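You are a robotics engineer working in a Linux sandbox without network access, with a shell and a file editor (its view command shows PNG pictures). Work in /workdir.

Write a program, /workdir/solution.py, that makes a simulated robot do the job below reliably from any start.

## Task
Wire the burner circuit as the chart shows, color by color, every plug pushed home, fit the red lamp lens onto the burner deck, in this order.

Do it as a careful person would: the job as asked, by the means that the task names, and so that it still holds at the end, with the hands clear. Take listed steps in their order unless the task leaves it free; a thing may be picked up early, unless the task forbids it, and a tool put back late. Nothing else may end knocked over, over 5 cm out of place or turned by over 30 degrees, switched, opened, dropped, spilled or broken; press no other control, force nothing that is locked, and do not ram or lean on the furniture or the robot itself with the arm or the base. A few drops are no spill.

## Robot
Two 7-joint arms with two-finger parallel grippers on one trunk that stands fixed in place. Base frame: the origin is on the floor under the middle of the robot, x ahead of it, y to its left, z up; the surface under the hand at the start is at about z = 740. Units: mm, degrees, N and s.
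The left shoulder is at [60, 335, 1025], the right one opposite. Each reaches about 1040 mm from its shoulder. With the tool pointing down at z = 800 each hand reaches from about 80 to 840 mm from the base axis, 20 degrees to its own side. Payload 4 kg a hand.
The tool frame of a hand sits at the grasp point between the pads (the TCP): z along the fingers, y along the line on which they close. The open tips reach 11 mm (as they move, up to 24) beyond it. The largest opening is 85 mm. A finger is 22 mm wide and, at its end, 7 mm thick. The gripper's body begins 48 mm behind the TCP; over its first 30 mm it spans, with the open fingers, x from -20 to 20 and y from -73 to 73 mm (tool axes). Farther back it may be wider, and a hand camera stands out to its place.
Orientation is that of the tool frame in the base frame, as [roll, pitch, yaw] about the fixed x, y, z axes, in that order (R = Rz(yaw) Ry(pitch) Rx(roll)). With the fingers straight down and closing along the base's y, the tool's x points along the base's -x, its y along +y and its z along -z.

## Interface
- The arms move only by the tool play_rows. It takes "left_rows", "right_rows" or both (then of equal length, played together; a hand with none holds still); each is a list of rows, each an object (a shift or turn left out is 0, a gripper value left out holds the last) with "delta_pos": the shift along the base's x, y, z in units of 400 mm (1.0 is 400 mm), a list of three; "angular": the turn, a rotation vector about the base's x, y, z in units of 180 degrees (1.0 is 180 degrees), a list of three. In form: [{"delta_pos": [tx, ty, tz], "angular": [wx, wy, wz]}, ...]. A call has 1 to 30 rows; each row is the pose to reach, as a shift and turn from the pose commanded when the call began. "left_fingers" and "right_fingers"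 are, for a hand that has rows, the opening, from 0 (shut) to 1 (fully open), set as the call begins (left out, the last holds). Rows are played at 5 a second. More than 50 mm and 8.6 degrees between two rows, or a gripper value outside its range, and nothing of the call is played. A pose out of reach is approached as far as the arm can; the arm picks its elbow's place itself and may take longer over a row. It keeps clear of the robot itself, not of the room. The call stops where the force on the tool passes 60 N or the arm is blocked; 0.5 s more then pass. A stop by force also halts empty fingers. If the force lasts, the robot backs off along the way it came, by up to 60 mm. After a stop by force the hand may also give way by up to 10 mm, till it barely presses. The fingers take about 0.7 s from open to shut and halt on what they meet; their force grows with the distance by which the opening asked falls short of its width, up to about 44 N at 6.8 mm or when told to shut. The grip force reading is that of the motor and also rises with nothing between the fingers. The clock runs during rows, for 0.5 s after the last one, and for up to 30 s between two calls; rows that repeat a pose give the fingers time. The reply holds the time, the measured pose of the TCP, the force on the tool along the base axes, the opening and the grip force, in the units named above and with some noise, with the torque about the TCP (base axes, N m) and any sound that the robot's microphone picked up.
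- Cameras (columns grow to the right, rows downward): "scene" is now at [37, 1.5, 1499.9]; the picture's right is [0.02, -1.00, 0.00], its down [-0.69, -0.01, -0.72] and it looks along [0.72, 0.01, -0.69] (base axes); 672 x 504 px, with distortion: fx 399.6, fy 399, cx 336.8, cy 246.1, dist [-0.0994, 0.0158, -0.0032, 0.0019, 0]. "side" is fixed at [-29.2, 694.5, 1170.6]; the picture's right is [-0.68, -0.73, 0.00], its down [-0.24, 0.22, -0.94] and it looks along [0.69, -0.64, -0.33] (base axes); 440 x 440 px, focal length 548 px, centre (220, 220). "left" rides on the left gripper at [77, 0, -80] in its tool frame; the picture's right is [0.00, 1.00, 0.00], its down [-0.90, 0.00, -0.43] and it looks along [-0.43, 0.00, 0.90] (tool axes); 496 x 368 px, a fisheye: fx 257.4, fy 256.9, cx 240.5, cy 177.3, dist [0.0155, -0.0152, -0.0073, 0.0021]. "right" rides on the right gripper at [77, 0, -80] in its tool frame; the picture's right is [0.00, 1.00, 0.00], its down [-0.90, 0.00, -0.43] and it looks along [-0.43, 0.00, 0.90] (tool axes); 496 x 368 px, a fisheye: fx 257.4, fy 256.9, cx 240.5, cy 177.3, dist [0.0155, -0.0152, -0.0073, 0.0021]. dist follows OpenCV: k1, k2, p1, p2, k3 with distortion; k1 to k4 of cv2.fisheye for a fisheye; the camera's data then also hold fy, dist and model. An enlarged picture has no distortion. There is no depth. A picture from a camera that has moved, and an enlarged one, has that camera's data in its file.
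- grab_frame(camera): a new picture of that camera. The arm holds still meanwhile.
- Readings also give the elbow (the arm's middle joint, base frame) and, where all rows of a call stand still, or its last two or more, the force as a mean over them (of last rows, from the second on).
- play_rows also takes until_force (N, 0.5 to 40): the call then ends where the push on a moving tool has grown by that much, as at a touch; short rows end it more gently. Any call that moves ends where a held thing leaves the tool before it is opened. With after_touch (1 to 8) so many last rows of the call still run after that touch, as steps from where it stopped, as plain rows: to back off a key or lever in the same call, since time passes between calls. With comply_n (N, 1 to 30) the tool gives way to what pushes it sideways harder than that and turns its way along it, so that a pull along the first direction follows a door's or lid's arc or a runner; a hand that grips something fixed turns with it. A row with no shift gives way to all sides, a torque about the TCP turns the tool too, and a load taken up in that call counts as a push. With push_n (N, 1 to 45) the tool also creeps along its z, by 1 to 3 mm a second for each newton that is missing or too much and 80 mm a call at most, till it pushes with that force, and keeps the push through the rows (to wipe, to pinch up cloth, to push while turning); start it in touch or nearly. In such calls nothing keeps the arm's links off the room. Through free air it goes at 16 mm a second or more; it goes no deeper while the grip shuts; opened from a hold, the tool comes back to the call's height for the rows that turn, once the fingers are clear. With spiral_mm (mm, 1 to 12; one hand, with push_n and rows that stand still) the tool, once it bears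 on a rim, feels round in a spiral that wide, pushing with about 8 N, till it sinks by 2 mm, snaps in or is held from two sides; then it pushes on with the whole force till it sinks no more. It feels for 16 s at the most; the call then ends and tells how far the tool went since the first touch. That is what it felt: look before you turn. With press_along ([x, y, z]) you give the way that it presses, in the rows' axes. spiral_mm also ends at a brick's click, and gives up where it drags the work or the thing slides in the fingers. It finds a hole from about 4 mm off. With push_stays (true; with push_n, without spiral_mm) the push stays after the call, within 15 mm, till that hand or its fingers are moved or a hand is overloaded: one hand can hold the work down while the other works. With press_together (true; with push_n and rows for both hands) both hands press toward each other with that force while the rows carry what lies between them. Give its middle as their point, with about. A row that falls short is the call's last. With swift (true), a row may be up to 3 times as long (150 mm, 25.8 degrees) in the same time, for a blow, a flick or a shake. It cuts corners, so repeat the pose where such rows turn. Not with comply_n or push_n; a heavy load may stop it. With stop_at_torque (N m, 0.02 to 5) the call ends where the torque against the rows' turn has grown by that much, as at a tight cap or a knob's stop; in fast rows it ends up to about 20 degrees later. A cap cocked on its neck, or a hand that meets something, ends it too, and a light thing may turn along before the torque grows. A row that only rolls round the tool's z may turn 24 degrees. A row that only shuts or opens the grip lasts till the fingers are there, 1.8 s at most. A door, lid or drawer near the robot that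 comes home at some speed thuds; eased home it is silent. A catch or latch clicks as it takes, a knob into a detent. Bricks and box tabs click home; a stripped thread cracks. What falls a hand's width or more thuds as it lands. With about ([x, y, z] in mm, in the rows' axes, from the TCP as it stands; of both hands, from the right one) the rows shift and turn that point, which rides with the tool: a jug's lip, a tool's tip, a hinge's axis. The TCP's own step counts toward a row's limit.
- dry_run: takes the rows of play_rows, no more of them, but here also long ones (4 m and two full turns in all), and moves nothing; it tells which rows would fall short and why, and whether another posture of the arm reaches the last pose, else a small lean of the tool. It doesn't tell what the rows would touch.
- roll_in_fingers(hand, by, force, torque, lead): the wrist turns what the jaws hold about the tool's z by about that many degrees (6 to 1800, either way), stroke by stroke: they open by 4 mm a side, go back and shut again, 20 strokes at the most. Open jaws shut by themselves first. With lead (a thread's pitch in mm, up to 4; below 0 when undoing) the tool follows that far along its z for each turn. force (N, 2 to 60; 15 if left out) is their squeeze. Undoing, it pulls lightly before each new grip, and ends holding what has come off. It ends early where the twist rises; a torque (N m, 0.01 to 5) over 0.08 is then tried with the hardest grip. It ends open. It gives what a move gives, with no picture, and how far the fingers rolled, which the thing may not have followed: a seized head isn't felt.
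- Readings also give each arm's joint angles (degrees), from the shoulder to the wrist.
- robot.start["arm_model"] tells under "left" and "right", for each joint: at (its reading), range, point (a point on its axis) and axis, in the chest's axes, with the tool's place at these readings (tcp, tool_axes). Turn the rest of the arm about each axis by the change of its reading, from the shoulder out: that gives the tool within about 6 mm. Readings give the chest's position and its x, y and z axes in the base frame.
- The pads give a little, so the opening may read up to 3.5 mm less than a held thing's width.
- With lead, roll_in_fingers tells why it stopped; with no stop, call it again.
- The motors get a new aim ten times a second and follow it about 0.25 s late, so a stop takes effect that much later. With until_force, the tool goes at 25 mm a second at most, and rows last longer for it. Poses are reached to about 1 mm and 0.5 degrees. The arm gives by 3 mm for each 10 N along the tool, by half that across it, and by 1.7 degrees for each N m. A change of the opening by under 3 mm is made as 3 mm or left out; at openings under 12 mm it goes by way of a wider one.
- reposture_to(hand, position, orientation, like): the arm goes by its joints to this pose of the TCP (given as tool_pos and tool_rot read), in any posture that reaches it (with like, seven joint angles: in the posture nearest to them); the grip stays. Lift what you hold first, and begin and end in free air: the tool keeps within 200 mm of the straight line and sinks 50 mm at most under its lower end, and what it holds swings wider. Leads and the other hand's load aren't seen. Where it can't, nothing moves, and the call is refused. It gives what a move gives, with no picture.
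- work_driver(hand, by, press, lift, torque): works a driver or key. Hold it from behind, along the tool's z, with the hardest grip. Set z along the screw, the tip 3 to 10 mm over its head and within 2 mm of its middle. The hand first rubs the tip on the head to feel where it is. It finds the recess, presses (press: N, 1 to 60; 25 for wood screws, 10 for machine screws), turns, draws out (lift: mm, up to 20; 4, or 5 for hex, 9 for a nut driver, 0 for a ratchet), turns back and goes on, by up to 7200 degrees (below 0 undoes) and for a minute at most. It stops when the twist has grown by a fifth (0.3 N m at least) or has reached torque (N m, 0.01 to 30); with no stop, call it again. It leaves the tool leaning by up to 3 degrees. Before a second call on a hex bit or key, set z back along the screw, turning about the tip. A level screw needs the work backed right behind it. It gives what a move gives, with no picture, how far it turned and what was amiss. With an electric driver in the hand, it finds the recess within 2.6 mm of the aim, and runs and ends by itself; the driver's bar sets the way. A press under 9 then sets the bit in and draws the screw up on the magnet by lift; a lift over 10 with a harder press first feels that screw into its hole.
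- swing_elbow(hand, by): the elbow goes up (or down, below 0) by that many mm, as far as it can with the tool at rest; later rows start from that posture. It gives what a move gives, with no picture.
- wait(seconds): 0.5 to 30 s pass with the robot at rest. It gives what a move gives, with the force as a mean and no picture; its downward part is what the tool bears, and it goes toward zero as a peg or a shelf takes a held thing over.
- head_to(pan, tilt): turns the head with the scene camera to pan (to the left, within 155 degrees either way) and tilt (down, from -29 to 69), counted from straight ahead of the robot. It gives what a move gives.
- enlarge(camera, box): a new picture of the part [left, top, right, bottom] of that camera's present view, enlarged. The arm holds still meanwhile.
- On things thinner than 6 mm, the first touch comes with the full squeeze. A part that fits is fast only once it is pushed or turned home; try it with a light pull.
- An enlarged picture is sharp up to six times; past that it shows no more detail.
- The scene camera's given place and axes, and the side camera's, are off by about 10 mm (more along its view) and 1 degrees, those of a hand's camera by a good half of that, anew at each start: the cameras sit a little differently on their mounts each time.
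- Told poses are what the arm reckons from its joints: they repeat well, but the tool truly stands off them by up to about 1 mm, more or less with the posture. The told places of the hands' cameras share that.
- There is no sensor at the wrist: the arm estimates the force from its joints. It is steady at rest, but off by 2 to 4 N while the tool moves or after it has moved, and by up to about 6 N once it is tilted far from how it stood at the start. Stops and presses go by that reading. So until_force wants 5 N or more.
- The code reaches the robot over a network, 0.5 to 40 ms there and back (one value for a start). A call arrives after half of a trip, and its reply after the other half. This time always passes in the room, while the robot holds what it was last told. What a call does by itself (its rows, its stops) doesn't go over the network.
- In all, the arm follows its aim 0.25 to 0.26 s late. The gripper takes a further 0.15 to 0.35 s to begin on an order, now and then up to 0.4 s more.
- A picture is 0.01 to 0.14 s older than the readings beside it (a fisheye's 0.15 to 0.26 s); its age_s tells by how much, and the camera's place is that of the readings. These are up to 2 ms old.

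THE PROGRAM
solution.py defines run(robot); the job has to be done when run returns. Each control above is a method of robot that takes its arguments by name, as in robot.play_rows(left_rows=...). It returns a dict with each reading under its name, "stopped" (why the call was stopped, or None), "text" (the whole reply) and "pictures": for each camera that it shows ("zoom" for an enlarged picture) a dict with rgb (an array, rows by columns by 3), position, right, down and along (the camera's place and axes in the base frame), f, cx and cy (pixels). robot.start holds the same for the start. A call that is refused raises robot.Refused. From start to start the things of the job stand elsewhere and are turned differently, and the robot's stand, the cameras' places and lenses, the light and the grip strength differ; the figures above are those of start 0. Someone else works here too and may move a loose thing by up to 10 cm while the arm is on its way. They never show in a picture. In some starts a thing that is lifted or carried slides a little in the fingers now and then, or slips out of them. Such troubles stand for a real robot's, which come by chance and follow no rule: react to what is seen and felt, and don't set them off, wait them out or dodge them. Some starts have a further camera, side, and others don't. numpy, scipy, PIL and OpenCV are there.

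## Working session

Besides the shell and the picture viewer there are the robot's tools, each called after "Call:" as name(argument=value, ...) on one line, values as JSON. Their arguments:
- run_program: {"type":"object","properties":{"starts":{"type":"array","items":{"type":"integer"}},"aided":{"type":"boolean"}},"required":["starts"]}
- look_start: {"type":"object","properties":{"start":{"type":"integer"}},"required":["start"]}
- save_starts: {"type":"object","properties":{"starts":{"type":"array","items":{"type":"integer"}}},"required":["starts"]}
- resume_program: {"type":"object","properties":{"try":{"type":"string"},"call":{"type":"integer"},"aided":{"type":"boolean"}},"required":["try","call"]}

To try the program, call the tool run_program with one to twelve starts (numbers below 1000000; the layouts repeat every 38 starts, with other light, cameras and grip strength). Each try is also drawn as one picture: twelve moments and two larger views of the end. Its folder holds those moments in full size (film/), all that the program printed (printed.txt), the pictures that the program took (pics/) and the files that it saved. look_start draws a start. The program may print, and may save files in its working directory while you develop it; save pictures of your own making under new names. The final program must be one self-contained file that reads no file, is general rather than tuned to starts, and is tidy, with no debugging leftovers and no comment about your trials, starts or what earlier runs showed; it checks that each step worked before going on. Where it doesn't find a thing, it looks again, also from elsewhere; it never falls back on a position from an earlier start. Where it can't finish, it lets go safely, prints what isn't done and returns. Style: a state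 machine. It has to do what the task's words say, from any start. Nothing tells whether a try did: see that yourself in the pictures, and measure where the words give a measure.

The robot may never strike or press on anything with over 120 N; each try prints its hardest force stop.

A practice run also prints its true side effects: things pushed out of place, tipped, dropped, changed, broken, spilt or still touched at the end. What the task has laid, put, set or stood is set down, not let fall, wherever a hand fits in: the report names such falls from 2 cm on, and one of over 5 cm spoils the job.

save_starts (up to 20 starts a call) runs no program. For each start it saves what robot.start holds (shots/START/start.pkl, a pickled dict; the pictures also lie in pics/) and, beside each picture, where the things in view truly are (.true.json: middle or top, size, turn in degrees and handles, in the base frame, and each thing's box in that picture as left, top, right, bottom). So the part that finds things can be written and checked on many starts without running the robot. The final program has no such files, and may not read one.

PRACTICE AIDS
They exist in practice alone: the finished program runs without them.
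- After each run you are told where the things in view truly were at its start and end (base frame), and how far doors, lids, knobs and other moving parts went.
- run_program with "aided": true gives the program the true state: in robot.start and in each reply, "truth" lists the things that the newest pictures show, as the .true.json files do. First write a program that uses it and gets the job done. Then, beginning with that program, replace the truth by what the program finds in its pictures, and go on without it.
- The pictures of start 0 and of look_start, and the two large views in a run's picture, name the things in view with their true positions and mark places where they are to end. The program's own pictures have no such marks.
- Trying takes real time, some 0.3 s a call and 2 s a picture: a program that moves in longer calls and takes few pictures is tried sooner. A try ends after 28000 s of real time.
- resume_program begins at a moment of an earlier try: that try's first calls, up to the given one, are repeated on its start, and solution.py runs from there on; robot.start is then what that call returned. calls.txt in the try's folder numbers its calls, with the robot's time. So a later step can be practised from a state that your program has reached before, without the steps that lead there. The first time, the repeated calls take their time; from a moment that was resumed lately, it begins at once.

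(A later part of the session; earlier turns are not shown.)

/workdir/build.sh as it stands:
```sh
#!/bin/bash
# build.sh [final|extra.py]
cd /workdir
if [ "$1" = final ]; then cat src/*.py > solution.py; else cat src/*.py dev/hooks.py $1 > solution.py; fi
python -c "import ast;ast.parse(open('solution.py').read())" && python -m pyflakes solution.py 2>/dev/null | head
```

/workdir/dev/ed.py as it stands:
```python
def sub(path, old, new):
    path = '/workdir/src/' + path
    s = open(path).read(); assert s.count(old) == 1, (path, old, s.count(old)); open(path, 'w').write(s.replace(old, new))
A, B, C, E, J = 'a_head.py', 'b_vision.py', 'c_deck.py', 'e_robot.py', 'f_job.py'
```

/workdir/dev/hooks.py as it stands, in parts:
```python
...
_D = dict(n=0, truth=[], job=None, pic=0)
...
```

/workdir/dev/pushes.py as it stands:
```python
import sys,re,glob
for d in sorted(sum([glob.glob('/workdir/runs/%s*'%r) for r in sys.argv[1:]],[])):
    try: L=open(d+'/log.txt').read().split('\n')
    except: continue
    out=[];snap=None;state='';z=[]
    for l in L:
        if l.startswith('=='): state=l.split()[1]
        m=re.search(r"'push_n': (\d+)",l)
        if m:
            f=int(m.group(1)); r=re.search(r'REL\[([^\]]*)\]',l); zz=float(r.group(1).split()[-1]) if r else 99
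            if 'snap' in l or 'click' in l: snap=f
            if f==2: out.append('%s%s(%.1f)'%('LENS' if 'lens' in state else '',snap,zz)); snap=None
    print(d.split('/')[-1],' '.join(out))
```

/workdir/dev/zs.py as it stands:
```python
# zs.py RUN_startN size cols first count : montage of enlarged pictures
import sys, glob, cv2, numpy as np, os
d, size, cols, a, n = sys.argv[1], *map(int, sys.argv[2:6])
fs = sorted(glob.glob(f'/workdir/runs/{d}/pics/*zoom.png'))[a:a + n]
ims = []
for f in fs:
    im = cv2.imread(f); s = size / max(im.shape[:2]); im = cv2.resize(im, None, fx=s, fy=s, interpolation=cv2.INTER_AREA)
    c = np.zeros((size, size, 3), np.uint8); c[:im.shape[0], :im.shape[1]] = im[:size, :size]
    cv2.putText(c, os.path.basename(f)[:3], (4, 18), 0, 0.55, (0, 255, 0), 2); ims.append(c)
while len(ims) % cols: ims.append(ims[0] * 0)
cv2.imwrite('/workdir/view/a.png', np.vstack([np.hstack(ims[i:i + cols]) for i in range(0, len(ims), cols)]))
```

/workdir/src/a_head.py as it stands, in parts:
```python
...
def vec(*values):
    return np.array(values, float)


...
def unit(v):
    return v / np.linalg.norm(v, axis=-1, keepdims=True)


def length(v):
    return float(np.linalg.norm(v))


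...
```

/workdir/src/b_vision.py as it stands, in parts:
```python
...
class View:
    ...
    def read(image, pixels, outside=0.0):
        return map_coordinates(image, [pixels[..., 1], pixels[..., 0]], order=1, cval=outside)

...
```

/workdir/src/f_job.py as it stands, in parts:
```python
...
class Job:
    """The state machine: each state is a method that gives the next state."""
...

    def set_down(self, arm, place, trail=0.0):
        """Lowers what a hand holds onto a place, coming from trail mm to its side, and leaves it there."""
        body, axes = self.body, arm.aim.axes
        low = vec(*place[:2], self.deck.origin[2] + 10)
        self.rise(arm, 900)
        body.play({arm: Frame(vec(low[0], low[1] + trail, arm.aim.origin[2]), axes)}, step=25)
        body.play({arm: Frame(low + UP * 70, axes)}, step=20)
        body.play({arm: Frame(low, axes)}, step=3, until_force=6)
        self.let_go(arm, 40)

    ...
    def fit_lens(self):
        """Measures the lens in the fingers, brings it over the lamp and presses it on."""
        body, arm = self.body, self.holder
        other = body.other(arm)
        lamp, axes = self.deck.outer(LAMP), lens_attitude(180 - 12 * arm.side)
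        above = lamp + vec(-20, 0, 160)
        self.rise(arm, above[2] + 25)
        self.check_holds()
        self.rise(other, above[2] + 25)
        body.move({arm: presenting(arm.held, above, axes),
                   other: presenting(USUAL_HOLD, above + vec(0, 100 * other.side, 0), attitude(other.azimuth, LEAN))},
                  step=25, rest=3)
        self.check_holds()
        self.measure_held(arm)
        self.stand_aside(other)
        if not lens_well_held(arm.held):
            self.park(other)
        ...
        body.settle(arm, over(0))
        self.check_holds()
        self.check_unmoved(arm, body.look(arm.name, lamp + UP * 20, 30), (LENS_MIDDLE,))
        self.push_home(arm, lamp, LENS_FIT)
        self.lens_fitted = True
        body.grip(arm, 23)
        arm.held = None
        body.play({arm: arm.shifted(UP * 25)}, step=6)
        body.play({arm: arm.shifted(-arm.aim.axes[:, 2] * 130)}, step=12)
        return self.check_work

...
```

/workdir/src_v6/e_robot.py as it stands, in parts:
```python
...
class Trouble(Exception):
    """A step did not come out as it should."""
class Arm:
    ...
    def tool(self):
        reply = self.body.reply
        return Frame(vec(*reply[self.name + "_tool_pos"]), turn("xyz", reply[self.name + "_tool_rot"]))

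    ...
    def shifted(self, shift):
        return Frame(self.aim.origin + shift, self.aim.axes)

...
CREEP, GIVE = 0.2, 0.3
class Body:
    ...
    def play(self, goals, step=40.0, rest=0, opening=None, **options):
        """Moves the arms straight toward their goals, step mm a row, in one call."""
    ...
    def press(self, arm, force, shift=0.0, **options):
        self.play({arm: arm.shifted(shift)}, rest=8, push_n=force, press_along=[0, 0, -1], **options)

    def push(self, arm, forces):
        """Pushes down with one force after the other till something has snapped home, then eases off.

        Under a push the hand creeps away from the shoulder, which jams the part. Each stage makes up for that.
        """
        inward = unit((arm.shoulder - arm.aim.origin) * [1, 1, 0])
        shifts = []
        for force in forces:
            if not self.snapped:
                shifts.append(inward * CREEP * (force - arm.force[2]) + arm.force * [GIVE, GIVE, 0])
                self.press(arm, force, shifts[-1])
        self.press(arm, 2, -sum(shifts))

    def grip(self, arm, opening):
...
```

```bash
cd /workdir && python dev/pushes.py 021_start1 028 033_start25 034_start54; echo; echo 021; grep "push_n" runs/021_start1/log.txt | cut -c1-150 | sed -n '28,44p'; echo 028_31; grep "push_n" runs/028_start31/log.txt | cut -c1-150 | sed -n '22,36p'; echo 028_9; grep "push_n" runs/028_start9/log.txt | cut -c1-150 | head -6;  echo 033_25; grep "push_n" runs/033_start25/log.txt | cut -c1-150 | head -6; echo 034_54; grep "push_n" runs/034_start54/log.txt | cut -c1-150 | sed -n '15,28p'
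```

```text
021_start1 18(-0.3) 18(-0.8) 18(-0.3) 28(-1.0) 18(-0.3) 28(-0.6) 28(-0.8) 18(-0.7) 28(-0.6) 18(0.3) LENS37(-3.1)
028_start31 None(4.7) 28(18.0) None(3.7) 18(15.2) None(5.3) 37(17.5) None(5.1) 45(14.0) None(5.1) 18(12.9) None(4.5) 28(15.1) None(4.7) 18(21.7) 11(0.3) None(6.0) 28(16.1) 11(-0.6) LENSNone(1.8) LENS37(15.0)
028_start9 11(0.1) None(5.4) 28(15.8) None(5.4) 37(17.1) None(5.1) 37(14.5) 11(1.1) None(3.7) 18(14.1) None(6.2) 28(16.9) None(4.0) 28(16.3) None(5.4) 18(17.8) None(5.3) 37(15.7) LENSNone(2.4) LENS28(13.2)
033_start25 18(-0.5) 18(-0.6) 28(-1.4)
034_start54 28(-0.7) 28(-0.3) 28(-0.7) 18(-0.8) 28(-0.8) 18(0.8) 18(-0.1) 18(-0.9) 28(-0.4) 18(-0.7) LENS28(0.6)

021
  #519 666s play L[554.3  76.3 822. ] F[-1. -0.  6.] w10.4 REL[ 0.2 -0.1 10.2] {'push_n': 7}  
  #520 668s play L[554.3  76.2 816.2] F[-5.  2. 17.] w10.4 REL[ 0.3 -0.2  4.4] {'push_n': 18}  
  #521 671s play L[554.3  76.  811.2] F[-7.  4. 27.] w10.4 REL[ 0.6 -0.4 -0.5] {'push_n': 28} {'heard': 'snap'} 
  #522 673s play L[555.1  76.2 811.3] F[ 0. -2.  1.] w10.4 REL[ 0.9 -0.2 -0.6] {'push_n': 2}  
  #532 688s play R[576.6  10.3 817.1] F[-0.  1.  6.] w10.8 REL[-0.5  0.5  9.2] {'push_n': 7}  
  #533 691s play R[576.9  10.2 808.3] F[-3. -1. 15.] w10.8 REL[-0.   0.4  0.4] {'push_n': 18} {'heard': 'snap'} 
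  #534 693s play R[577.1  10.3 808.2] F[-1.  1.  4.] w10.8 REL[-0.   0.5  0.3] {'push_n': 2}  
  #694 903s play R[645.1 113.6 810.5] F[1. 1. 4.] w16.0 REL[ 0.2 -0.4  2. ] {'push_n': 7}  
  #695 905s play R[645.5 114.1 809. ] F[-5. -4. 17.] w16.0 REL[0.8 0.1 0.5] {'push_n': 18}  
  #696 908s play R[645.6 114.1 808.4] F[-8. -7. 28.] w15.5 REL[ 1.2  0.2 -0. ] {'push_n': 28}  
  #697 910s play R[646.  113.8 805.2] F[-12. -10.  37.] w15.5 REL[ 1.7  0.  -3.2] {'push_n': 37} {'heard': 'snap'} 
  #698 912s play R[646.1 113.7 805.4] F[4. 2. 2.] w15.5 REL[ 1.2 -0.2 -3.1] {'push_n': 2}  
028_31
  #231 343s play L[463.2 189.7 831.2] F[-5.  1.  7.] w3.2 sw58 REL[-1.4 -0.6 23.1] {'push_n': 7}  
  #232 345s play L[463.3 189.1 830.3] F[-5.  0. 18.] w3.5 sw58 REL[-0.8 -1.1 22.4] {'push_n': 18}  
  #233 348s play L[461.9 188.2 828. ] F[-6.  1. 25.] w3.5 sw57 REL[-2.  -2.  20.3] {'push_n': 28}  
  #234 350s play L[460.3 188.3 822.5] F[-9.  3. 36.] w4.0 sw57 REL[-3.3 -1.8 14.9] {'push_n': 37} {'heard': 'snap'} 
  #235 352s play L[459.9 188.1 821.6] F[-12.   5.  46.] w4.5 sw57 REL[-3.4 -1.9 14.2] {'push_n': 45}  
  #236 355s play L[462.  189.5 825.7] F[-8.  0.  3.] w2.8 sw57 REL[-2.8 -0.9 17.5] {'push_n': 2}  
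  #246 370s play R[455.3 123.8 822.1] F[-3. -2.  7.] w10.0 sw68 REL[1.  0.6 8.8] {'push_n': 7}  
  #247 373s play R[455.5 123.6 818.5] F[-4. -2. 11.] w10.0 sw68 REL[1.3 0.5 5.2] {'push_n': 11}  
  #248 375s play R[455.6 123.8 818.5] F[-1.  0.  2.] w10.0 sw68 REL[1.2 0.5 5.1] {'push_n': 2}  
  #252 383s play R[454.6 123.9 834.8] F[-4. -3.  8.] w6.8 sw67 REL[ 0.3  0.8 21.5] {'push_n': 7}  
  #253 385s play R[454.3 124.1 834.2] F[-4. -4. 17.] w6.8 sw67 REL[ 0.3  1.1 21. ] {'push_n': 18}  
  #254 387s play R[454.  123.9 832.8] F[-5. -6. 28.] w6.8 sw66 REL[ 0.3  1.2 19.8] {'push_n': 28}  
  #255 390s play R[453.8 123.8 832.5] F[-5. -8. 36.] w6.8 sw66 REL[ 0.3  1.3 19.6] {'push_n': 37}  
  #256 392s play R[452.8 122.  826.7] F[ -6. -13.  45.] w7.2 sw66 REL[-0.4 -0.3 14. ] {'push_n': 45} {'heard': 'snap'} 
  #257 394s play R[453.5 122.5 827.4] F[-4. -4.  2.] w7.2 sw65 REL[-1.1 -0.8 14. ] {'push_n': 2}  
028_9
  #103 145s play L[612.3 103.2 813.7] F[-1.  0.  7.] w10.6 sw70 REL[-0.   0.3  4.3] {'push_n': 7}  
  #104 147s play L[612.3 103.1 809.5] F[-1.  1.  8.] w10.6 sw70 REL[0.  0.2 0.1] {'push_n': 11} {'heard': 'snap'} 
  #105 149s play L[612.5 103.1 809.5] F[ 1. -1.  2.] w10.6 sw69 REL[0.1 0.2 0.1] {'push_n': 2}  
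  #115 164s play R[589.3  24.1 823.2] F[-2. -3.  7.] w10.3 sw58 REL[ 0.1 -0.   8.9] {'push_n': 7}  
  #116 166s play R[589.5  24.4 819.6] F[-3. -3. 10.] w10.3 sw58 REL[0.3 0.3 5.4] {'push_n': 11}  
  #117 168s play R[589.7  24.4 819.7] F[-0. -1.  2.] w10.3 sw58 REL[0.3 0.3 5.4] {'push_n': 2}  
033_25
  #181 248s play L[657.1 157.1 809.8] F[-1.  0.  6.] w9.9 sw89 REL[0.4 0.1 5.4] {'push_n': 7}  
  #182 250s play L[656.3 157.1 803.8] F[ 0. -1. 18.] w9.9 sw89 REL[ 0.1 -0.1 -0.2] {'push_n': 18} {'heard': 'snap'} 
  #183 252s play L[657.2 156.8 804. ] F[-1. -0.  2.] w9.9 sw88 REL[ 0.5 -0.1 -0.5] {'push_n': 2}  
  #193 267s play R[639.6  74.6 820.3] F[-2. -4.  4.] w10.3 sw74 REL[-0.1  0.8  7.3] {'push_n': 7}  
  #194 269s play R[639.2  74.2 812.1] F[ 0. -0. 17.] w10.3 sw73 REL[-0.1  0.7 -0.7] {'push_n': 18} {'heard': 'snap'} 
  #195 271s play R[639.7  74.6 812.4] F[-1. -1.  1.] w10.3 sw73 REL[-0.1  0.8 -0.6] {'push_n': 2}  
034_54
  #221 303s play R[605.7  73.7 813.7] F[0. 0. 3.] w10.4 sw61 REL[-0.1  0.3 -0.8] {'push_n': 2}  
  #307 413s play L[634.9  50.8 823. ] F[ 3. -0.  5.] w10.7 sw74 REL[0.5 1.  9.5] {'push_n': 7}  
  #308 415s play L[634.4  50.9 815.4] F[ 2.  2. 18.] w10.7 sw73 REL[0.3 1.  2.1] {'push_n': 18}  
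  #309 418s play L[634.3  51.  812.5] F[ 3. -0. 28.] w10.7 sw73 REL[ 0.6  1.1 -0.6] {'push_n': 28} {'heard': 'snap'} 
  #310 420s play L[635.3  50.8 812.7] F[4. 2. 2.] w10.7 sw72 REL[ 0.8  0.9 -0.8] {'push_n': 2}  
  #320 436s play R[698.3  19.3 816.2] F[-1. -3.  7.] w10.4 sw66 REL[0.  0.3 5.9] {'push_n': 7}  
  #321 438s play R[697.8  18.9 811. ] F[-1. -1. 14.] w10.4 sw66 REL[-0.1  0.1  0.9] {'push_n': 18} {'heard': 'snap'} 
  #322 440s play R[698.3  19.4 811.1] F[-1. -1.  2.] w10.4 sw66 REL[-0.   0.4  0.8] {'push_n': 2}  
  #408 546s play L[637.6  24.9 823.2] F[0. 3. 6.] w10.4 sw42 REL[0.  0.5 9.2] {'push_n': 7}  
  #409 548s play L[637.4  25.2 813.8] F[-0.  2. 18.] w10.4 sw42 REL[ 0.2  0.6 -0.1] {'push_n': 18} {'heard': 'snap'} 
  #410 551s play L[637.9  25.1 813.9] F[0. 2. 4.] w10.4 sw42 REL[ 0.3  0.6 -0.1] {'push_n': 2}  
  #421 568s play R[658.1 -42.8 815.1] F[-0.  0.  6.] w10.7 sw76 REL[0.1 0.1 5.5] {'push_n': 7}  
  #422 570s play R[657.7 -42.9 808.6] F[ 0. -0. 17.] w10.7 sw76 REL[ 0.1  0.3 -0.8] {'push_n': 18} {'heard': 'snap'} 
  #423 572s play R[658.2 -42.8 808.7] F[0. 0. 1.] w10.7 sw76 REL[ 0.1  0.1 -0.9] {'push_n': 2}  
```

```bash
cd /workdir && python - <<'EOF'
exec(open('/workdir/dev/ed.py').read())
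sub(E, '''        """Pushes down with one force after the other till something has snapped home, then eases off.

        Under a push the hand creeps away from the shoulder, which jams the part. Each stage makes up for that.
        """
        inward = unit((arm.shoulder - arm.aim.origin) * [1, 1, 0])
        shifts = []
        for force in forces:
            if not self.snapped:
                shifts.append(inward * CREEP * (force - arm.force[2]) + arm.force * [GIVE, GIVE, 0])
                self.press(arm, force, shifts[-1])
        self.press(arm, 2, -sum(shifts))
''', '''        """Pushes down with one force after the other till the part snaps, then on till it sinks no more; eases off.

        Under a push the hand creeps away from the shoulder, which jams the part. Each stage makes up for that.
        """
        inward = unit((arm.shoulder - arm.aim.origin) * [1, 1, 0])
        shifts = []

        def sinks(force):
            height = arm.tool.origin[2]
            shifts.append(inward * CREEP * (force - arm.force[2]) + arm.force * [GIVE, GIVE, 0])
            self.press(arm, force, shifts[-1])
            return arm.tool.origin[2] < height - 0.5

        for force in forces:
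            sinks(force)
            if self.snapped:
                for _ in range(3):
                    if not sinks(force):
                        break
                break
        self.press(arm, 2, -sum(shifts))
''')
sub(J, '''    def set_down(self, arm, place, trail=0.0):''', '''    def back_out(self, arm):
        """Draws a hand out from among the wires along its fingers, so that none stays hooked on them."""
        self.body.play({arm: arm.shifted(-arm.aim.axes[:, 2] * 130)}, step=12)

    def set_down(self, arm, place, trail=0.0):''')
sub(J, '''        above = lamp + vec(-20, 0, 160)
''', '''        above = lamp + vec(-20, 0, 160)
        if length(arm.aim.origin - lamp) < 90:
            self.back_out(arm)
''')
sub(J, '''        body.play({arm: arm.shifted(-arm.aim.axes[:, 2] * 130)}, step=12)
        return self.check_work''', '''        self.back_out(arm)
        return self.check_work''')
EOF
cat > dev/x_retry.py <<'EOF'

_cu = Job.check_unmoved
def _force_retry(self, arm, view, marks):
    if not self.wires and not _D.get('retried'):
        _D['retried'] = 1
        raise Trouble("forced lens retry")
    _cu(self, arm, view, marks)
Job.check_unmoved = _force_retry
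EOF
./build.sh dev/x_retry.py && cat src/*.py | awk 'length>120' | wc -l
```

```text
0
```

Call:
run_program(starts=[79818,72216,102624,54], aided=true)

```text
start 79818: the program ran to its end; ended at 893 s after 627 calls; force stops 0; side effects: none; picture: runs/040_start79818/film.png
truly, at the start (base frame, mm): black wire middle [652.0, 431.0, 743.0]; black bullet plug middle [626.0, 343.0, 745.0], turned 172.0 degrees; black bullet plug middle [670.0, 342.0, 745.0], turned 3.0 degrees; red wire middle [588.0, 370.0, 743.0]; red bullet plug middle [540.0, 292.0, 745.0], turned 158.0 degrees; red bullet plug middle [582.0, 279.0, 745.0], turned -8.0 degrees; orange wire middle [412.0, 381.0, 743.0]; orange bullet plug middle [418.0, 290.0, 745.0], turned 24.0 degrees; orange bullet plug middle [460.0, 303.0, 745.0], turned 21.0 degrees; yellow wire middle [777.0, -286.0, 743.0]; yellow bullet plug middle [748.0, -199.0, 745.0], turned 8.0 degrees; yellow bullet plug middle [792.0, -196.0, 745.0], turned 8.0 degrees; blue wire middle [573.0, -268.0, 743.0]; blue bullet plug middle [561.0, -178.0, 745.0], turned 157.0 degrees; blue bullet plug middle [605.0, -183.0, 745.0], turned 5.0 degrees; burner deck middle [598.0, 45.0, 764.0], turned -90.0 degrees
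truly, at the end (base frame, mm): black wire middle [651.0, 174.0, 818.0]; black bullet plug middle [598.0, 131.0, 791.0], turned 172.0 degrees; black bullet plug middle [624.0, 195.0, 787.0], turned 180.0 degrees; red wire middle [617.0, 144.0, 818.0]; red bullet plug middle [578.0, 195.0, 787.0], turned -164.0 degrees; red bullet plug middle [564.0, 131.0, 791.0], turned 107.0 degrees; orange wire middle [650.0, 114.0, 799.0]; orange bullet plug middle [598.0, 103.0, 791.0], turned -120.0 degrees; orange bullet plug middle [657.0, 77.0, 787.0], turned 111.0 degrees; yellow wire middle [647.0, 53.0, 809.0]; yellow bullet plug middle [619.0, 17.0, 787.0], turned -1.0 degrees; yellow bullet plug middle [598.0, 75.0, 791.0], turned 107.0 degrees; blue wire middle [617.0, 57.0, 845.0]; blue bullet plug middle [564.0, 75.0, 791.0], turned 44.0 degrees; blue bullet plug middle [585.0, 17.0, 787.0], turned 11.0 degrees; burner deck middle [598.0, 45.0, 764.0], turned -90.0 degrees
forced lens retry

start 72216: the program ran to its end; ended at 875 s after 623 calls; force stops 0; side effects: none; picture: runs/040_start72216/film.png
truly, at the start (base frame, mm): black wire middle [709.0, 362.0, 743.0]; black bullet plug middle [731.0, 273.0, 745.0], turned -158.0 degrees; black bullet plug middle [770.0, 294.0, 745.0], turned 33.0 degrees; red wire middle [606.0, 380.0, 743.0]; red bullet plug middle [589.0, 291.0, 745.0], turned 179.0 degrees; red bullet plug middle [633.0, 293.0, 745.0], turned 14.0 degrees; orange wire middle [499.0, 288.0, 743.0]; orange bullet plug middle [495.0, 197.0, 745.0], turned 18.0 degrees; orange bullet plug middle [538.0, 205.0, 745.0], turned 14.0 degrees; yellow wire middle [743.0, -389.0, 743.0]; yellow bullet plug middle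 [678.0, -324.0, 745.0], turned 34.0 degrees; yellow bullet plug middle [716.0, -302.0, 745.0], turned 35.0 degrees; blue wire middle [563.0, -389.0, 743.0]; blue bullet plug middle [549.0, -298.0, 745.0], turned 159.0 degrees; blue bullet plug middle [593.0, -302.0, 745.0], turned 6.0 degrees; burner deck middle [648.0, -5.0, 764.0], turned -90.0 degrees
truly, at the end (base frame, mm): black wire middle [694.0, 102.0, 803.0]; black bullet plug middle [674.0, 145.0, 787.0], turned -172.0 degrees; black bullet plug middle [648.0, 81.0, 791.0], turned 110.0 degrees; red wire middle [662.0, 110.0, 816.0]; red bullet plug middle [628.0, 145.0, 787.0], turned -152.0 degrees; red bullet plug middle [614.0, 81.0, 791.0], turned 107.0 degrees; orange wire middle [704.0, 69.0, 810.0]; orange bullet plug middle [648.0, 53.0, 791.0], turned -119.0 degrees; orange bullet plug middle [707.0, 27.0, 787.0], turned 111.0 degrees; yellow wire middle [699.0, 4.0, 852.0]; yellow bullet plug middle [648.0, 25.0, 791.0], turned 52.0 degrees; yellow bullet plug middle [669.0, -33.0, 787.0], turned 12.0 degrees; blue wire middle [667.0, 2.0, 820.0]; blue bullet plug middle [635.0, -33.0, 787.0], turned -6.0 degrees; blue bullet plug middle [614.0, 25.0, 791.0], turned 106.0 degrees; burner deck middle [648.0, -5.0, 764.0], turned -90.0 degrees
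forced lens retry

start 102624: the program ran to its end; ended at 1133 s after 756 calls; force stops 1, the hardest at 78 N; side effects: none; picture: runs/040_start102624/film.png
truly, at the start (base frame, mm): black wire middle [686.0, 338.0, 743.0]; black bullet plug middle [713.0, 250.0, 745.0], turned -154.0 degrees; black bullet plug middle [751.0, 274.0, 745.0], turned 37.0 degrees; red wire middle [507.0, 419.0, 744.0]; red bullet plug middle [524.0, 328.0, 746.0], turned 68.0 degrees; red bullet plug middle [568.0, 351.0, 746.0], turned 167.0 degrees; orange wire middle [528.0, 357.0, 743.0]; orange bullet plug middle [486.0, 276.0, 745.0], turned -7.0 degrees; orange bullet plug middle [529.0, 266.0, 745.0], turned -9.0 degrees; yellow wire middle [609.0, -309.0, 743.0]; yellow bullet plug middle [640.0, -222.0, 745.0], turned -30.0 degrees; yellow bullet plug middle [677.0, -247.0, 745.0], turned -29.0 degrees; blue wire middle [499.0, -303.0, 743.0]; blue bullet plug middle [485.0, -213.0, 745.0], turned 159.0 degrees; blue bullet plug middle [529.0, -217.0, 745.0], turned 6.0 degrees; burner deck middle [548.0, 45.0, 764.0], turned -90.0 degrees
truly, at the end (base frame, mm): black wire middle [602.0, 170.0, 812.0]; black bullet plug middle [548.0, 131.0, 791.0], turned 178.0 degrees; black bullet plug middle [574.0, 195.0, 787.0], turned -176.0 degrees; red wire middle [559.0, 127.0, 827.0]; red bullet plug middle [528.0, 195.0, 787.0], turned -130.0 degrees; red bullet plug middle [514.0, 131.0, 791.0], turned 113.0 degrees; orange wire middle [597.0, 115.0, 794.0]; orange bullet plug middle [548.0, 103.0, 791.0], turned -117.0 degrees; orange bullet plug middle [607.0, 77.0, 787.0], turned 111.0 degrees; yellow wire middle [595.0, 51.0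, 805.0]; yellow bullet plug middle [569.0, 17.0, 787.0], turned 6.0 degrees; yellow bullet plug middle [548.0, 75.0, 791.0], turned 102.0 degrees; blue wire middle [566.0, 64.0, 825.0]; blue bullet plug middle [535.0, 17.0, 787.0], turned -7.0 degrees; blue bullet plug middle [514.0, 75.0, 791.0], turned 107.0 degrees; burner deck middle [548.0, 45.0, 764.0], turned -90.0 degrees
forced lens retry
the lens has moved in the fingers
the lens did not go home

start 54: the program ran to its end; ended at 912 s after 625 calls; force stops 0; side effects: none; picture: runs/040_start54/film.png
truly, at the start (base frame, mm): black wire middle [709.0, 362.0, 743.0]; black bullet plug middle [731.0, 273.0, 745.0], turned -158.0 degrees; black bullet plug middle [770.0, 294.0, 745.0], turned 33.0 degrees; red wire middle [606.0, 380.0, 743.0]; red bullet plug middle [589.0, 291.0, 745.0], turned 179.0 degrees; red bullet plug middle [633.0, 293.0, 745.0], turned 14.0 degrees; orange wire middle [499.0, 288.0, 743.0]; orange bullet plug middle [495.0, 197.0, 745.0], turned 18.0 degrees; orange bullet plug middle [538.0, 205.0, 745.0], turned 14.0 degrees; yellow wire middle [743.0, -389.0, 743.0]; yellow bullet plug middle [678.0, -324.0, 745.0], turned 34.0 degrees; yellow bullet plug middle [716.0, -302.0, 745.0], turned 35.0 degrees; blue wire middle [563.0, -389.0, 743.0]; blue bullet plug middle [549.0, -298.0, 745.0], turned 159.0 degrees; blue bullet plug middle [593.0, -302.0, 745.0], turned 6.0 degrees; burner deck middle [648.0, -5.0, 764.0], turned -90.0 degrees
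truly, at the end (base frame, mm): black wire middle [688.0, 107.0, 796.0]; black bullet plug middle [674.0, 145.0, 787.0], turned 173.0 degrees; black bullet plug middle [648.0, 81.0, 791.0], turned 110.0 degrees; red wire middle [664.0, 108.0, 827.0]; red bullet plug middle [628.0, 145.0, 787.0], turned -162.0 degrees; red bullet plug middle [614.0, 81.0, 791.0], turned 109.0 degrees; orange wire middle [705.0, 69.0, 808.0]; orange bullet plug middle [648.0, 53.0, 791.0], turned -120.0 degrees; orange bullet plug middle [707.0, 27.0, 787.0], turned 111.0 degrees; yellow wire middle [701.0, 5.0, 817.0]; yellow bullet plug middle [669.0, -33.0, 787.0], turned -3.0 degrees; yellow bullet plug middle [648.0, 25.0, 791.0], turned 109.0 degrees; blue wire middle [667.0, 8.0, 828.0]; blue bullet plug middle [635.0, -33.0, 787.0], turned -6.0 degrees; blue bullet plug middle [614.0, 25.0, 791.0], turned 105.0 degrees; burner deck middle [648.0, -5.0, 764.0], turned -90.0 degrees
forced lens retry
```

```bash
cd /workdir && awk '/== fit_lens/{f=1} f' runs/040_start102624/log.txt | grep -v "lens_spots\|swin" | cut -c1-175 | head -150
```

```text
== fit_lens  after #582
  #583 845s play R[ 435.5 -206.5  962.8] F[-1.  2. -1.] w15.6 sw16   
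  #585 851s play L[575.  220.6 968. ] F[-0. -0. -1.] w20.1 sw85 R[575.8 113.6 967.7] F[-1. -0.  0.] w15.6 sw65   
   > fit_part 0.3s [586, 587] [582.9 114.8 946.2] tilt 0.3 az 237 s0.82
  #589 855s play L[419.8 325.2 969.4] F[ 0. -1. -0.] w20.1 sw126   
  #590 857s play R[578.7 113.4 850.2] F[-0.  1.  1.] w15.6 sw63   
  #591 860s play R[579.1 113.4 820.9] F[-1.  2.  2.] w15.6 sw64 REL[-16.1   0.   13.2] {'until_force': 8}  
  #592 861s play R[599.2 113.8 820.6] F[-3.  2. -0.] w15.6 sw64 REL[ 3.9  0.4 12.9]   
  #593 862s play R[595.6 117.7 820.5] F[1. 1. 0.] w15.6 sw64 REL[ 0.4  4.3 12.8]   
  #594 863s play R[591.1 113.2 820.9] F[-1.  2.  0.] w15.6 sw63 REL[-4.1 -0.2 13.2]   
  #595 864s play R[595.3 109.4 820.2] F[-1.  3.  1.] w15.6 sw63 REL[ 0.1 -3.9 12.5]   
  #596 865s play R[598.9 113.5 820.5] F[-2.  3.  2.] w15.6 sw65 REL[ 3.6  0.1 12.8]   
  #597 866s play R[595.1 113.8 820.1] F[-2.  1.  2.] w15.6 sw64 REL[-0.1  0.4 12.4]   
!! TROUBLE fit_lens forced lens retry
== recover  after #598
== fit_lens  after #598
  #599 869s play R[542.4 101.9 938.1] F[ 0.  1. -1.] w15.6 sw63   
  #600 870s play R[542.6 102.3 962.6] F[-0.  1. -1.] w15.6 sw62   
  #601 872s play L[574.8 220.6 968.1] F[-1. -1.  0.] w20.1 sw111 R[575.1 113.7 967.3] F[-1. -0.  1.] w15.6 sw64   
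   > fit_part 0.3s [602, 603] [582.6 114.8 946. ] tilt 0.2 az 110 s0.88
  #604 874s play L[419.7 325.1 969.4] F[-2.  0.  0.] w20.1 sw126   
  #605 877s play R[579.1 113.4 849.9] F[-1.  0.  0.] w15.6 sw64   
  #606 879s play R[578.5 113.9 820.2] F[-2.  1.  2.] w15.6 sw63 REL[-16.4   0.2  12.7] {'until_force': 8}  
  #607 881s play R[598.9 113.6 819.6] F[-2.  1.  1.] w15.6 sw64 REL[ 3.9 -0.  12. ]   
  #608 882s play R[595.5 118.  820.1] F[-0.  0.  1.] w15.6 sw64 REL[ 0.6  4.4 12.6]   
  #609 882s play R[591.  113.8 820.3] F[-1.  2.  1.] w15.6 sw64 REL[-3.9  0.1 12.8]   
  #610 883s play R[594.8 109.6 820.5] F[-3.  2.  2.] w15.6 sw64 REL[-0.1 -4.  13. ]   
  #611 884s play R[599.  113.7 820.2] F[-2.  2.  2.] w15.6 sw64 REL[ 4.1  0.  12.6]   
  #612 885s play R[595.  113.8 819.7] F[-0.  1.  1.] w15.6 sw63 REL[ 0.1  0.1 12.2]   
   > fit_part 0.2s [613] [602.5 115.  798.4] tilt 0.4 az 109 s0.34
   > fit_part 0.1s [613] [607.1 116.  810.5] tilt 0.7 az 186 s0.76
!! TROUBLE fit_lens the lens has moved in the fingers
== recover  after #613
== fit_lens  after #613
  #614 889s play R[542.2 102.7 938.6] F[-1. -0.  1.] w15.6 sw63   
  #615 889s play R[542.2 103.2 962.5] F[-0.  2. -1.] w15.6 sw63   
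  #616 892s play L[575.1 220.9 968.2] F[-1. -0.  1.] w20.1 sw112 R[574.9 113.4 967.9] F[-1.  2. -1.] w15.6 sw65   
   > fit_part 0.3s [617, 618] [583.3 115.  946.5] tilt 8.5 az 191 s0.47
  #619 894s play L[419.8 324.6 969.3] F[-1. -1.  2.] w20.1 sw125   
  #620 897s play R[574.8 112.8 848.4] F[-0.  1.  0.] w15.6 sw60   
  #621 899s play R[575.2 113.2 820.2] F[0. 4. 3.] w15.6 sw59 REL[-15.9   0.6  14. ] {'until_force': 8}  
  #622 900s play R[595.1 112.6 819. ] F[-4.  2.  1.] w15.6 sw60 REL[ 4.2  0.1 12.8]   
  #623 901s play R[591.2 117.  818.8] F[-1.  1.  0.] w15.6 sw60 REL[ 0.3  4.4 12.7]   
  #624 902s play R[587.5 112.1 818.8] F[-1.  1.  1.] w15.6 sw59 REL[-3.4 -0.4 12.7]   
  #625 903s play R[590.4 107.8 819. ] F[-2.  2.  1.] w15.6 sw59 REL[-0.5 -4.7 12.8]   
  #626 904s play R[595.2 112.9 818.8] F[-3.  2.  1.] w15.6 sw59 REL[ 4.3  0.3 12.6]   
  #627 905s play R[591.3 112.2 819.3] F[-0.  0.  0.] w15.6 sw59 REL[ 0.4 -0.4 13.2]   
   > fit_part 0.1s [628] [602.7 114.2 799.4] tilt 0.5 az 81 s0.97
  #629 908s play R[591.2 112.5 807.7] F[-2. -0.  7.] w15.6 sw59 REL[ 0.3 -0.2  1.6] {'push_n': 7}  
  #630 910s play R[590.9 112.4 806.5] F[-2.  0. 18.] w15.6 sw58 REL[ 0.3 -0.1  0.5] {'push_n': 18}  
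  #631 912s play R[590.8 112.4 806.2] F[-1. -1. 28.] w15.6 sw58 REL[ 0.6 -0.1  0.4] {'push_n': 28}  
  #632 915s play R[591.3 112.8 809.4] F[-2.  2.  2.] w15.6 sw58 REL[0.3 0.1 3.2] {'push_n': 2}  
  #633 917s play R[591.3 112.9 809.5] F[-2.  3.  2.] w22.4 sw58 REL[0.3 0.2 3.3]   
  #634 918s play R[598.1 113.7 824.8] F[-3.  1. -0.] w22.4 sw58 REL[ 7.1  0.8 18.6]   
  #635 920s play R[598.1 113.7 824.8] F[-2.  0.  1.] w2.4 sw58 REL[ 6.9  0.7 18.5]   
  #636 922s play R[597.9 114.4 814.3] F[-2.  1.  8.] w2.4 sw57 REL[6.9 1.4 8.1] {'push_n': 7}  
  #637 925s play R[597.6 114.1 814.2] F[-4.  1. 19.] w2.4 sw57 REL[6.9 1.3 8.2] {'push_n': 20}  
  #638 927s play R[597.3 113.8 814.2] F[-3. -1. 33.] w2.4 sw57 REL[7.  1.1 8.3] {'push_n': 32}  
  #639 930s play R[596.9 113.6 814.1] F[-1. -1. 44.] w2.4 sw56 REL[7.  1.1 8.4] {'push_n': 45}  
  #640 932s play R[596.8 113.5 814.1] F[ 0.  0. 45.] w2.4 sw56 REL[7.  1.1 8.5] {'push_n': 45}  
  #641 934s play R[597.6 114.  814.3] F[-2.  0.  3.] w2.4 sw56 REL[6.4 1.  8.1] {'push_n': 2}  
  #642 936s play R[598.6 114.2 813.5] F[-2.  2.  1.] w21.9 sw56 REL[7.4 1.2 7.3]   
  #643 937s play R[591.8 112.7 806.9] F[0. 2. 1.] w22.4 sw56 REL[ 0.9 -0.2  0.7]   
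  #644 938s play R[591.2 112.5 807.9] F[-0.  2.  1.] w22.4 sw56 REL[ 0.3 -0.4  1.7]   
  #645 940s play R[591.3 112.6 808. ] F[-2. -0.  1.] w5.3 sw56 REL[ 0.4 -0.3  1.8]   
  #646 942s play R[590.9 113.6 838.6] F[0. 0. 1.] w2.4 sw55 REL[-0.   0.6 32.4]   
!! TROUBLE fit_lens the lens did not go home
== recover  after #646
  #650 944s play R[582.6 116.9 892.1] F[-10.   3.  -8.] w2.4 sw56   
  #651 947s play R[476.3  57.4 880. ] F[  9.  15. -11.] w2.4 sw51  {'stopped in row 8 (right hand)': 'the force on the tool passed its limit at 78 N (the readings are from '} 
  #652 949s play R[434.7  79.5 848.4] F[18. 12. -2.] w2.4 sw48  {'stopped in row 6 (right hand)': 'the arm was blocked; the commanded pose is now the measured one'} STOP stopp
  #653 951s play R[439.1  77.6 843.4] F[6. 6. 0.] w2.4 sw47 {'until_force': 6} {'stopped in row 4 (right hand)': 'the force on the tool changed by as much as was asked; the co
  #654 954s play R[441.9  77.9 844.3] F[-1.  2. -0.] w40.5 sw47   
  #655 955s play R[449.   75.7 877.9] F[-2.  1.  1.] w40.5 sw46   
  #656 957s play R[449.   75.7 878. ] F[-2.  1.  0.] w30.4 sw46   
  #657 958s play R[466.   74.3 913.9] F[-1.  1.  0.] w30.4 sw45   
== find_lens  after #657
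  #658 960s repo L[ 379.8  439.8 1019.7] F[ 0. -1.  0.] w20.1 sw80 q[ -88   53 -127  125   62   80  118]   
  #659 961s play R[465.5  74.4 960.3] F[-3.  0.  0.] w30.4 sw45   
  #660 973s repo R[ 379.9 -440.2 1019.9] F[-2.  2.  1.] w30.4 sw81 q[ -88   54 -127  125   62   81  117]   
== inspect_lens  after #669
  #670 986s repo L[543.3 218.5 909.9] F[ 0.  1. -1.] w20.1 sw76 q[-42  65 -95 110  77  65 -31]   
  #671 988s play L[543.3 218.7 909.9] F[-0. -0. -1.] w29.9 sw76   
  #675 993s play L[621.3 146.4 912. ] F[-0. -1.  0.] w29.9 sw7   
   > fit_part 0.3s [673, 677] [731.8 171.  751.8] tilt 0.0 az 59 s0.19
   > fit_part 0.2s [673, 677] [730.5 170.6 756.8] tilt 90.0 az 1 s0.21
   > fit_part 0.3s [673, 677] [733.5 170.4 749.2] tilt 90.0 az 68 s0.15
   > fit_part 0.2s [673, 677] [733.5 170.5 748.5] tilt 89.5 az 105 s0.73
   > fit_part 0.2s [673, 677] [733.5 170.5 748.5] tilt 89.5 az 105 s0.77
   > fit_part 0.2s [673, 677] [732.8 170.  747.6] tilt 90.2 az 172 s0.27
   > fit_part 0.2s [673, 677] [733.4 171.6 751.2] tilt 89.9 az 241 s0.29
   > fit_part 0.2s [673, 677] [732.3 171.9 749.8] tilt 90.7 az 280 s0.50
   > fit_part 0.2s [673, 677] [732.9 172.3 748.9] tilt 90.3 az 285 s0.62
== turn_lens  after #677
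  #678 997s play L[734.1 166.1 841.1] F[ 0. -0.  0.] w27.2 sw16   
  #680 1002s play L[734.5 166.4 800.4] F[-0. -2.  1.] w27.2 sw17 {'until_force': 10}  
   > fit_part 0.2s [681] [733.6 170.2 748.4] tilt 89.5 az 105 s1.00
  #682 1004s play L[734.2 166.  765.9] F[-1. -1.  2.] w26.9 sw17 {'until_force': 8}  
  #683 1006s play L[734.2 166.  765.9] F[ 0. -1.  2.] w15.6 sw17   
  #684 1008s play L[734.7 165.5 899.8] F[ 0. -2.  0.] w15.6 sw18   
  #688 REFUSED reposture_to was refused: it found no way there; nothing moved
  #690 1016s play L[377.4  44.2 899.6] F[-2.  0. -0.] w15.6 sw104   
  #691 1017s play L[378.   44.4 899.5] F[-2.  0.  0.] w15.6 sw104   
  #692 1018s play L[378.1  44.6 819.2] F[-2. -1. -1.] w15.6 sw105   
  #693 1023s play L[377.9  44.7 761.9] F[-1. -2.  1.] w15.6 sw104 {'until_force': 6} {'stopped in row 22 (left hand)': 'the force on the tool changed by as much as was asked; 
  #694 1025s play L[377.9  44.7 761.9] F[-2. -2.  1.] w40.5 sw104   
  #695 1026s play L[378.2  41.1 780.5] F[-2. -0.  0.] w40.5 sw103   
  #696 1028s play L[377.7  40.5 900. ] F[-1. -2.  0.] w40.5 sw102   
== find_lens  after #696
  #697 1029s play L[378.3  40.5 960.4] F[-2. -2.  1.] w40.5 sw101   
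  #698 1037s repo L[ 380.4  439.7 1020.1] F[ 0.  0. -0.] w40.5 sw80 q[ -88   53 -126  125   62   81  118]   
== inspect_lens  after #707
  #708 1054s repo R[328.  -11.8 910.9] F[ 1.  0. -0.] w30.4 sw75 q[   1   61 -101  126   84   82  -92]   
  #709 1055s play R[328.  -11.9 910.8] F[ 1.  0. -0.] w30.4 sw75   
  #713 1059s play R[414.9  61.6 911. ] F[-1.  0.  0.] w30.4 sw55   
   > fit_part 0.3s [711, 715] [382.2  34.5 748.8] tilt 0.0 az 89 s0.94
== lift_lens  after #715
  #717 1063s play R[375.8  31.9 845.1] F[ 0.  1. -0.] w27.2 sw-2   
  #718 1066s play R[375.4  31.9 805.2] F[-0.  1. -0.] w27.2 sw-8 {'until_force': 10}  
   > fit_part 0.2s [719] [382.1  34.  748.8] tilt 0.1 az 343 s0.90
  #720 1068s play R[375.9  31.3 769.7] F[-0.  1.  1.] w27.2 sw-13 {'until_force': 8}  
  #721 1070s play R[375.6  31.4 770. ] F[-0.  0.  1.] w15.6 sw-13   
== fit_lens  after #721
  #722 1072s play R[375.5  31.3 962.2] F[-0.  0.  0.] w15.6 sw3   
  #724 1080s play L[575.2 221.1 968.6] F[ 0. -1. -0.] w40.5 sw86 R[575.7 113.  967.2] F[-0.  1.  0.] w15.6 sw71   
   > fit_part 0.3s [725, 726] [582.6 114.3 946.3] tilt 0.3 az 144 s0.88
  #728 1083s play L[419.4 324.9 969.5] F[-1. -0.  0.] w40.5 sw122   
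  #729 1086s play R[579.5 113.4 849.7] F[-1.  1.  1.] w15.6 sw71   
  #730 1088s play R[579.  113.7 819.9] F[-1.  3.  1.] w15.6 sw71 REL[-16.5   0.3  12.8] {'until_force': 8}  
  #731 1090s play R[599.1 113.7 819.1] F[-2. -0.  1.] w15.6 sw71 REL[ 3.6  0.3 12. ]   
  #732 1090s play R[596.2 118.1 819.7] F[0. 2. 1.] w15.6 sw71 REL[ 0.7  4.6 12.6]   
  #733 1091s play R[591.1 113.3 819.6] F[-2.  1. -0.] w15.6 sw71 REL[-4.4 -0.2 12.5]   
  #734 1092s play R[595.9 108.6 819.3] F[-2.  1.  1.] w15.6 sw71 REL[ 0.4 -4.8 12.2]   
  #735 1093s play R[600.3 113.9 819.9] F[-1.  1.  0.] w15.6 sw71 REL[ 4.8  0.5 12.8]   
  #736 1094s play R[595.4 113.9 819.6] F[0. 2. 0.] w15.6 sw71 REL[-0.1  0.5 12.5]   
   > fit_part 0.1s [737] [602.5 115.  798.7] tilt 0.4 az 136 s0.93
  #738 1097s play R[596.1 113.5 808.8] F[1. 1. 6.] w15.6 sw70 REL[ 0.9 -0.2  1.7] {'push_n': 7}  
  #739 1099s play R[595.9 113.6 808.5] F[ 1.  0. 17.] w15.6 sw70 REL[1.  0.1 1.5] {'push_n': 18}  
  #740 1101s play R[596.  113.2 807.2] F[-0. -1. 28.] w15.6 sw69 REL[ 1.6 -0.3  0.3] {'push_n': 28} {'heard': 'snap'} 
  #741 1104s play R[596.2 113.2 806.7] F[ 0. -0. 27.] w15.6 sw69 REL[ 1.8 -0.3 -0.2] {'push_n': 28}  
  #742 1106s play R[596.7 113.3 806.5] F[2. 3. 3.] w15.6 sw69 REL[ 1.6 -0.5 -0.6] {'push_n': 2}  
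  #743 1108s play R[595.  113.4 806. ] F[-1.  1. -0.] w23.6 sw69 REL[-0.1 -0.4 -1.1]   
  #744 1109s play R[595.7 113.9 831.6] F[ 0.  2. -1.] w23.6 sw69   
  #745 1112s play R[542.7 102.7 949.4] F[1. 1. 0.] w23.6 sw67   
== check_work  after #745
  #746 1112s play L[420.1 324.4 969.8] F[-2. -1.  0.] w40.5 sw121   
  #747 1123s repo R[ 420.6 -134.9  969.5] F[-0.  0. -0.] w23.6 sw79 q[ -38   59 -113  131   84   68  114]   
== finish  after #752
  #753 1126s play L[420.2 324.4 969.4] F[-1. -1.  0.] w30.4 sw121   
  #754 1128s repo L[ 379.8  439.6 1019.6] F[-1. -2.  0.] w30.4 sw80 q[ -88   53 -127  125   62   80  117]   
```

```bash
cd /workdir && python - <<'EOF'
import glob,os
n=len(glob.glob('/workdir/runs/040_start102624/pics/*zoom.png'))
os.system(f'python /workdir/dev/zs.py 040_start102624 260 7 {n-42} 42')
EOF
```

```text
(no output)
```

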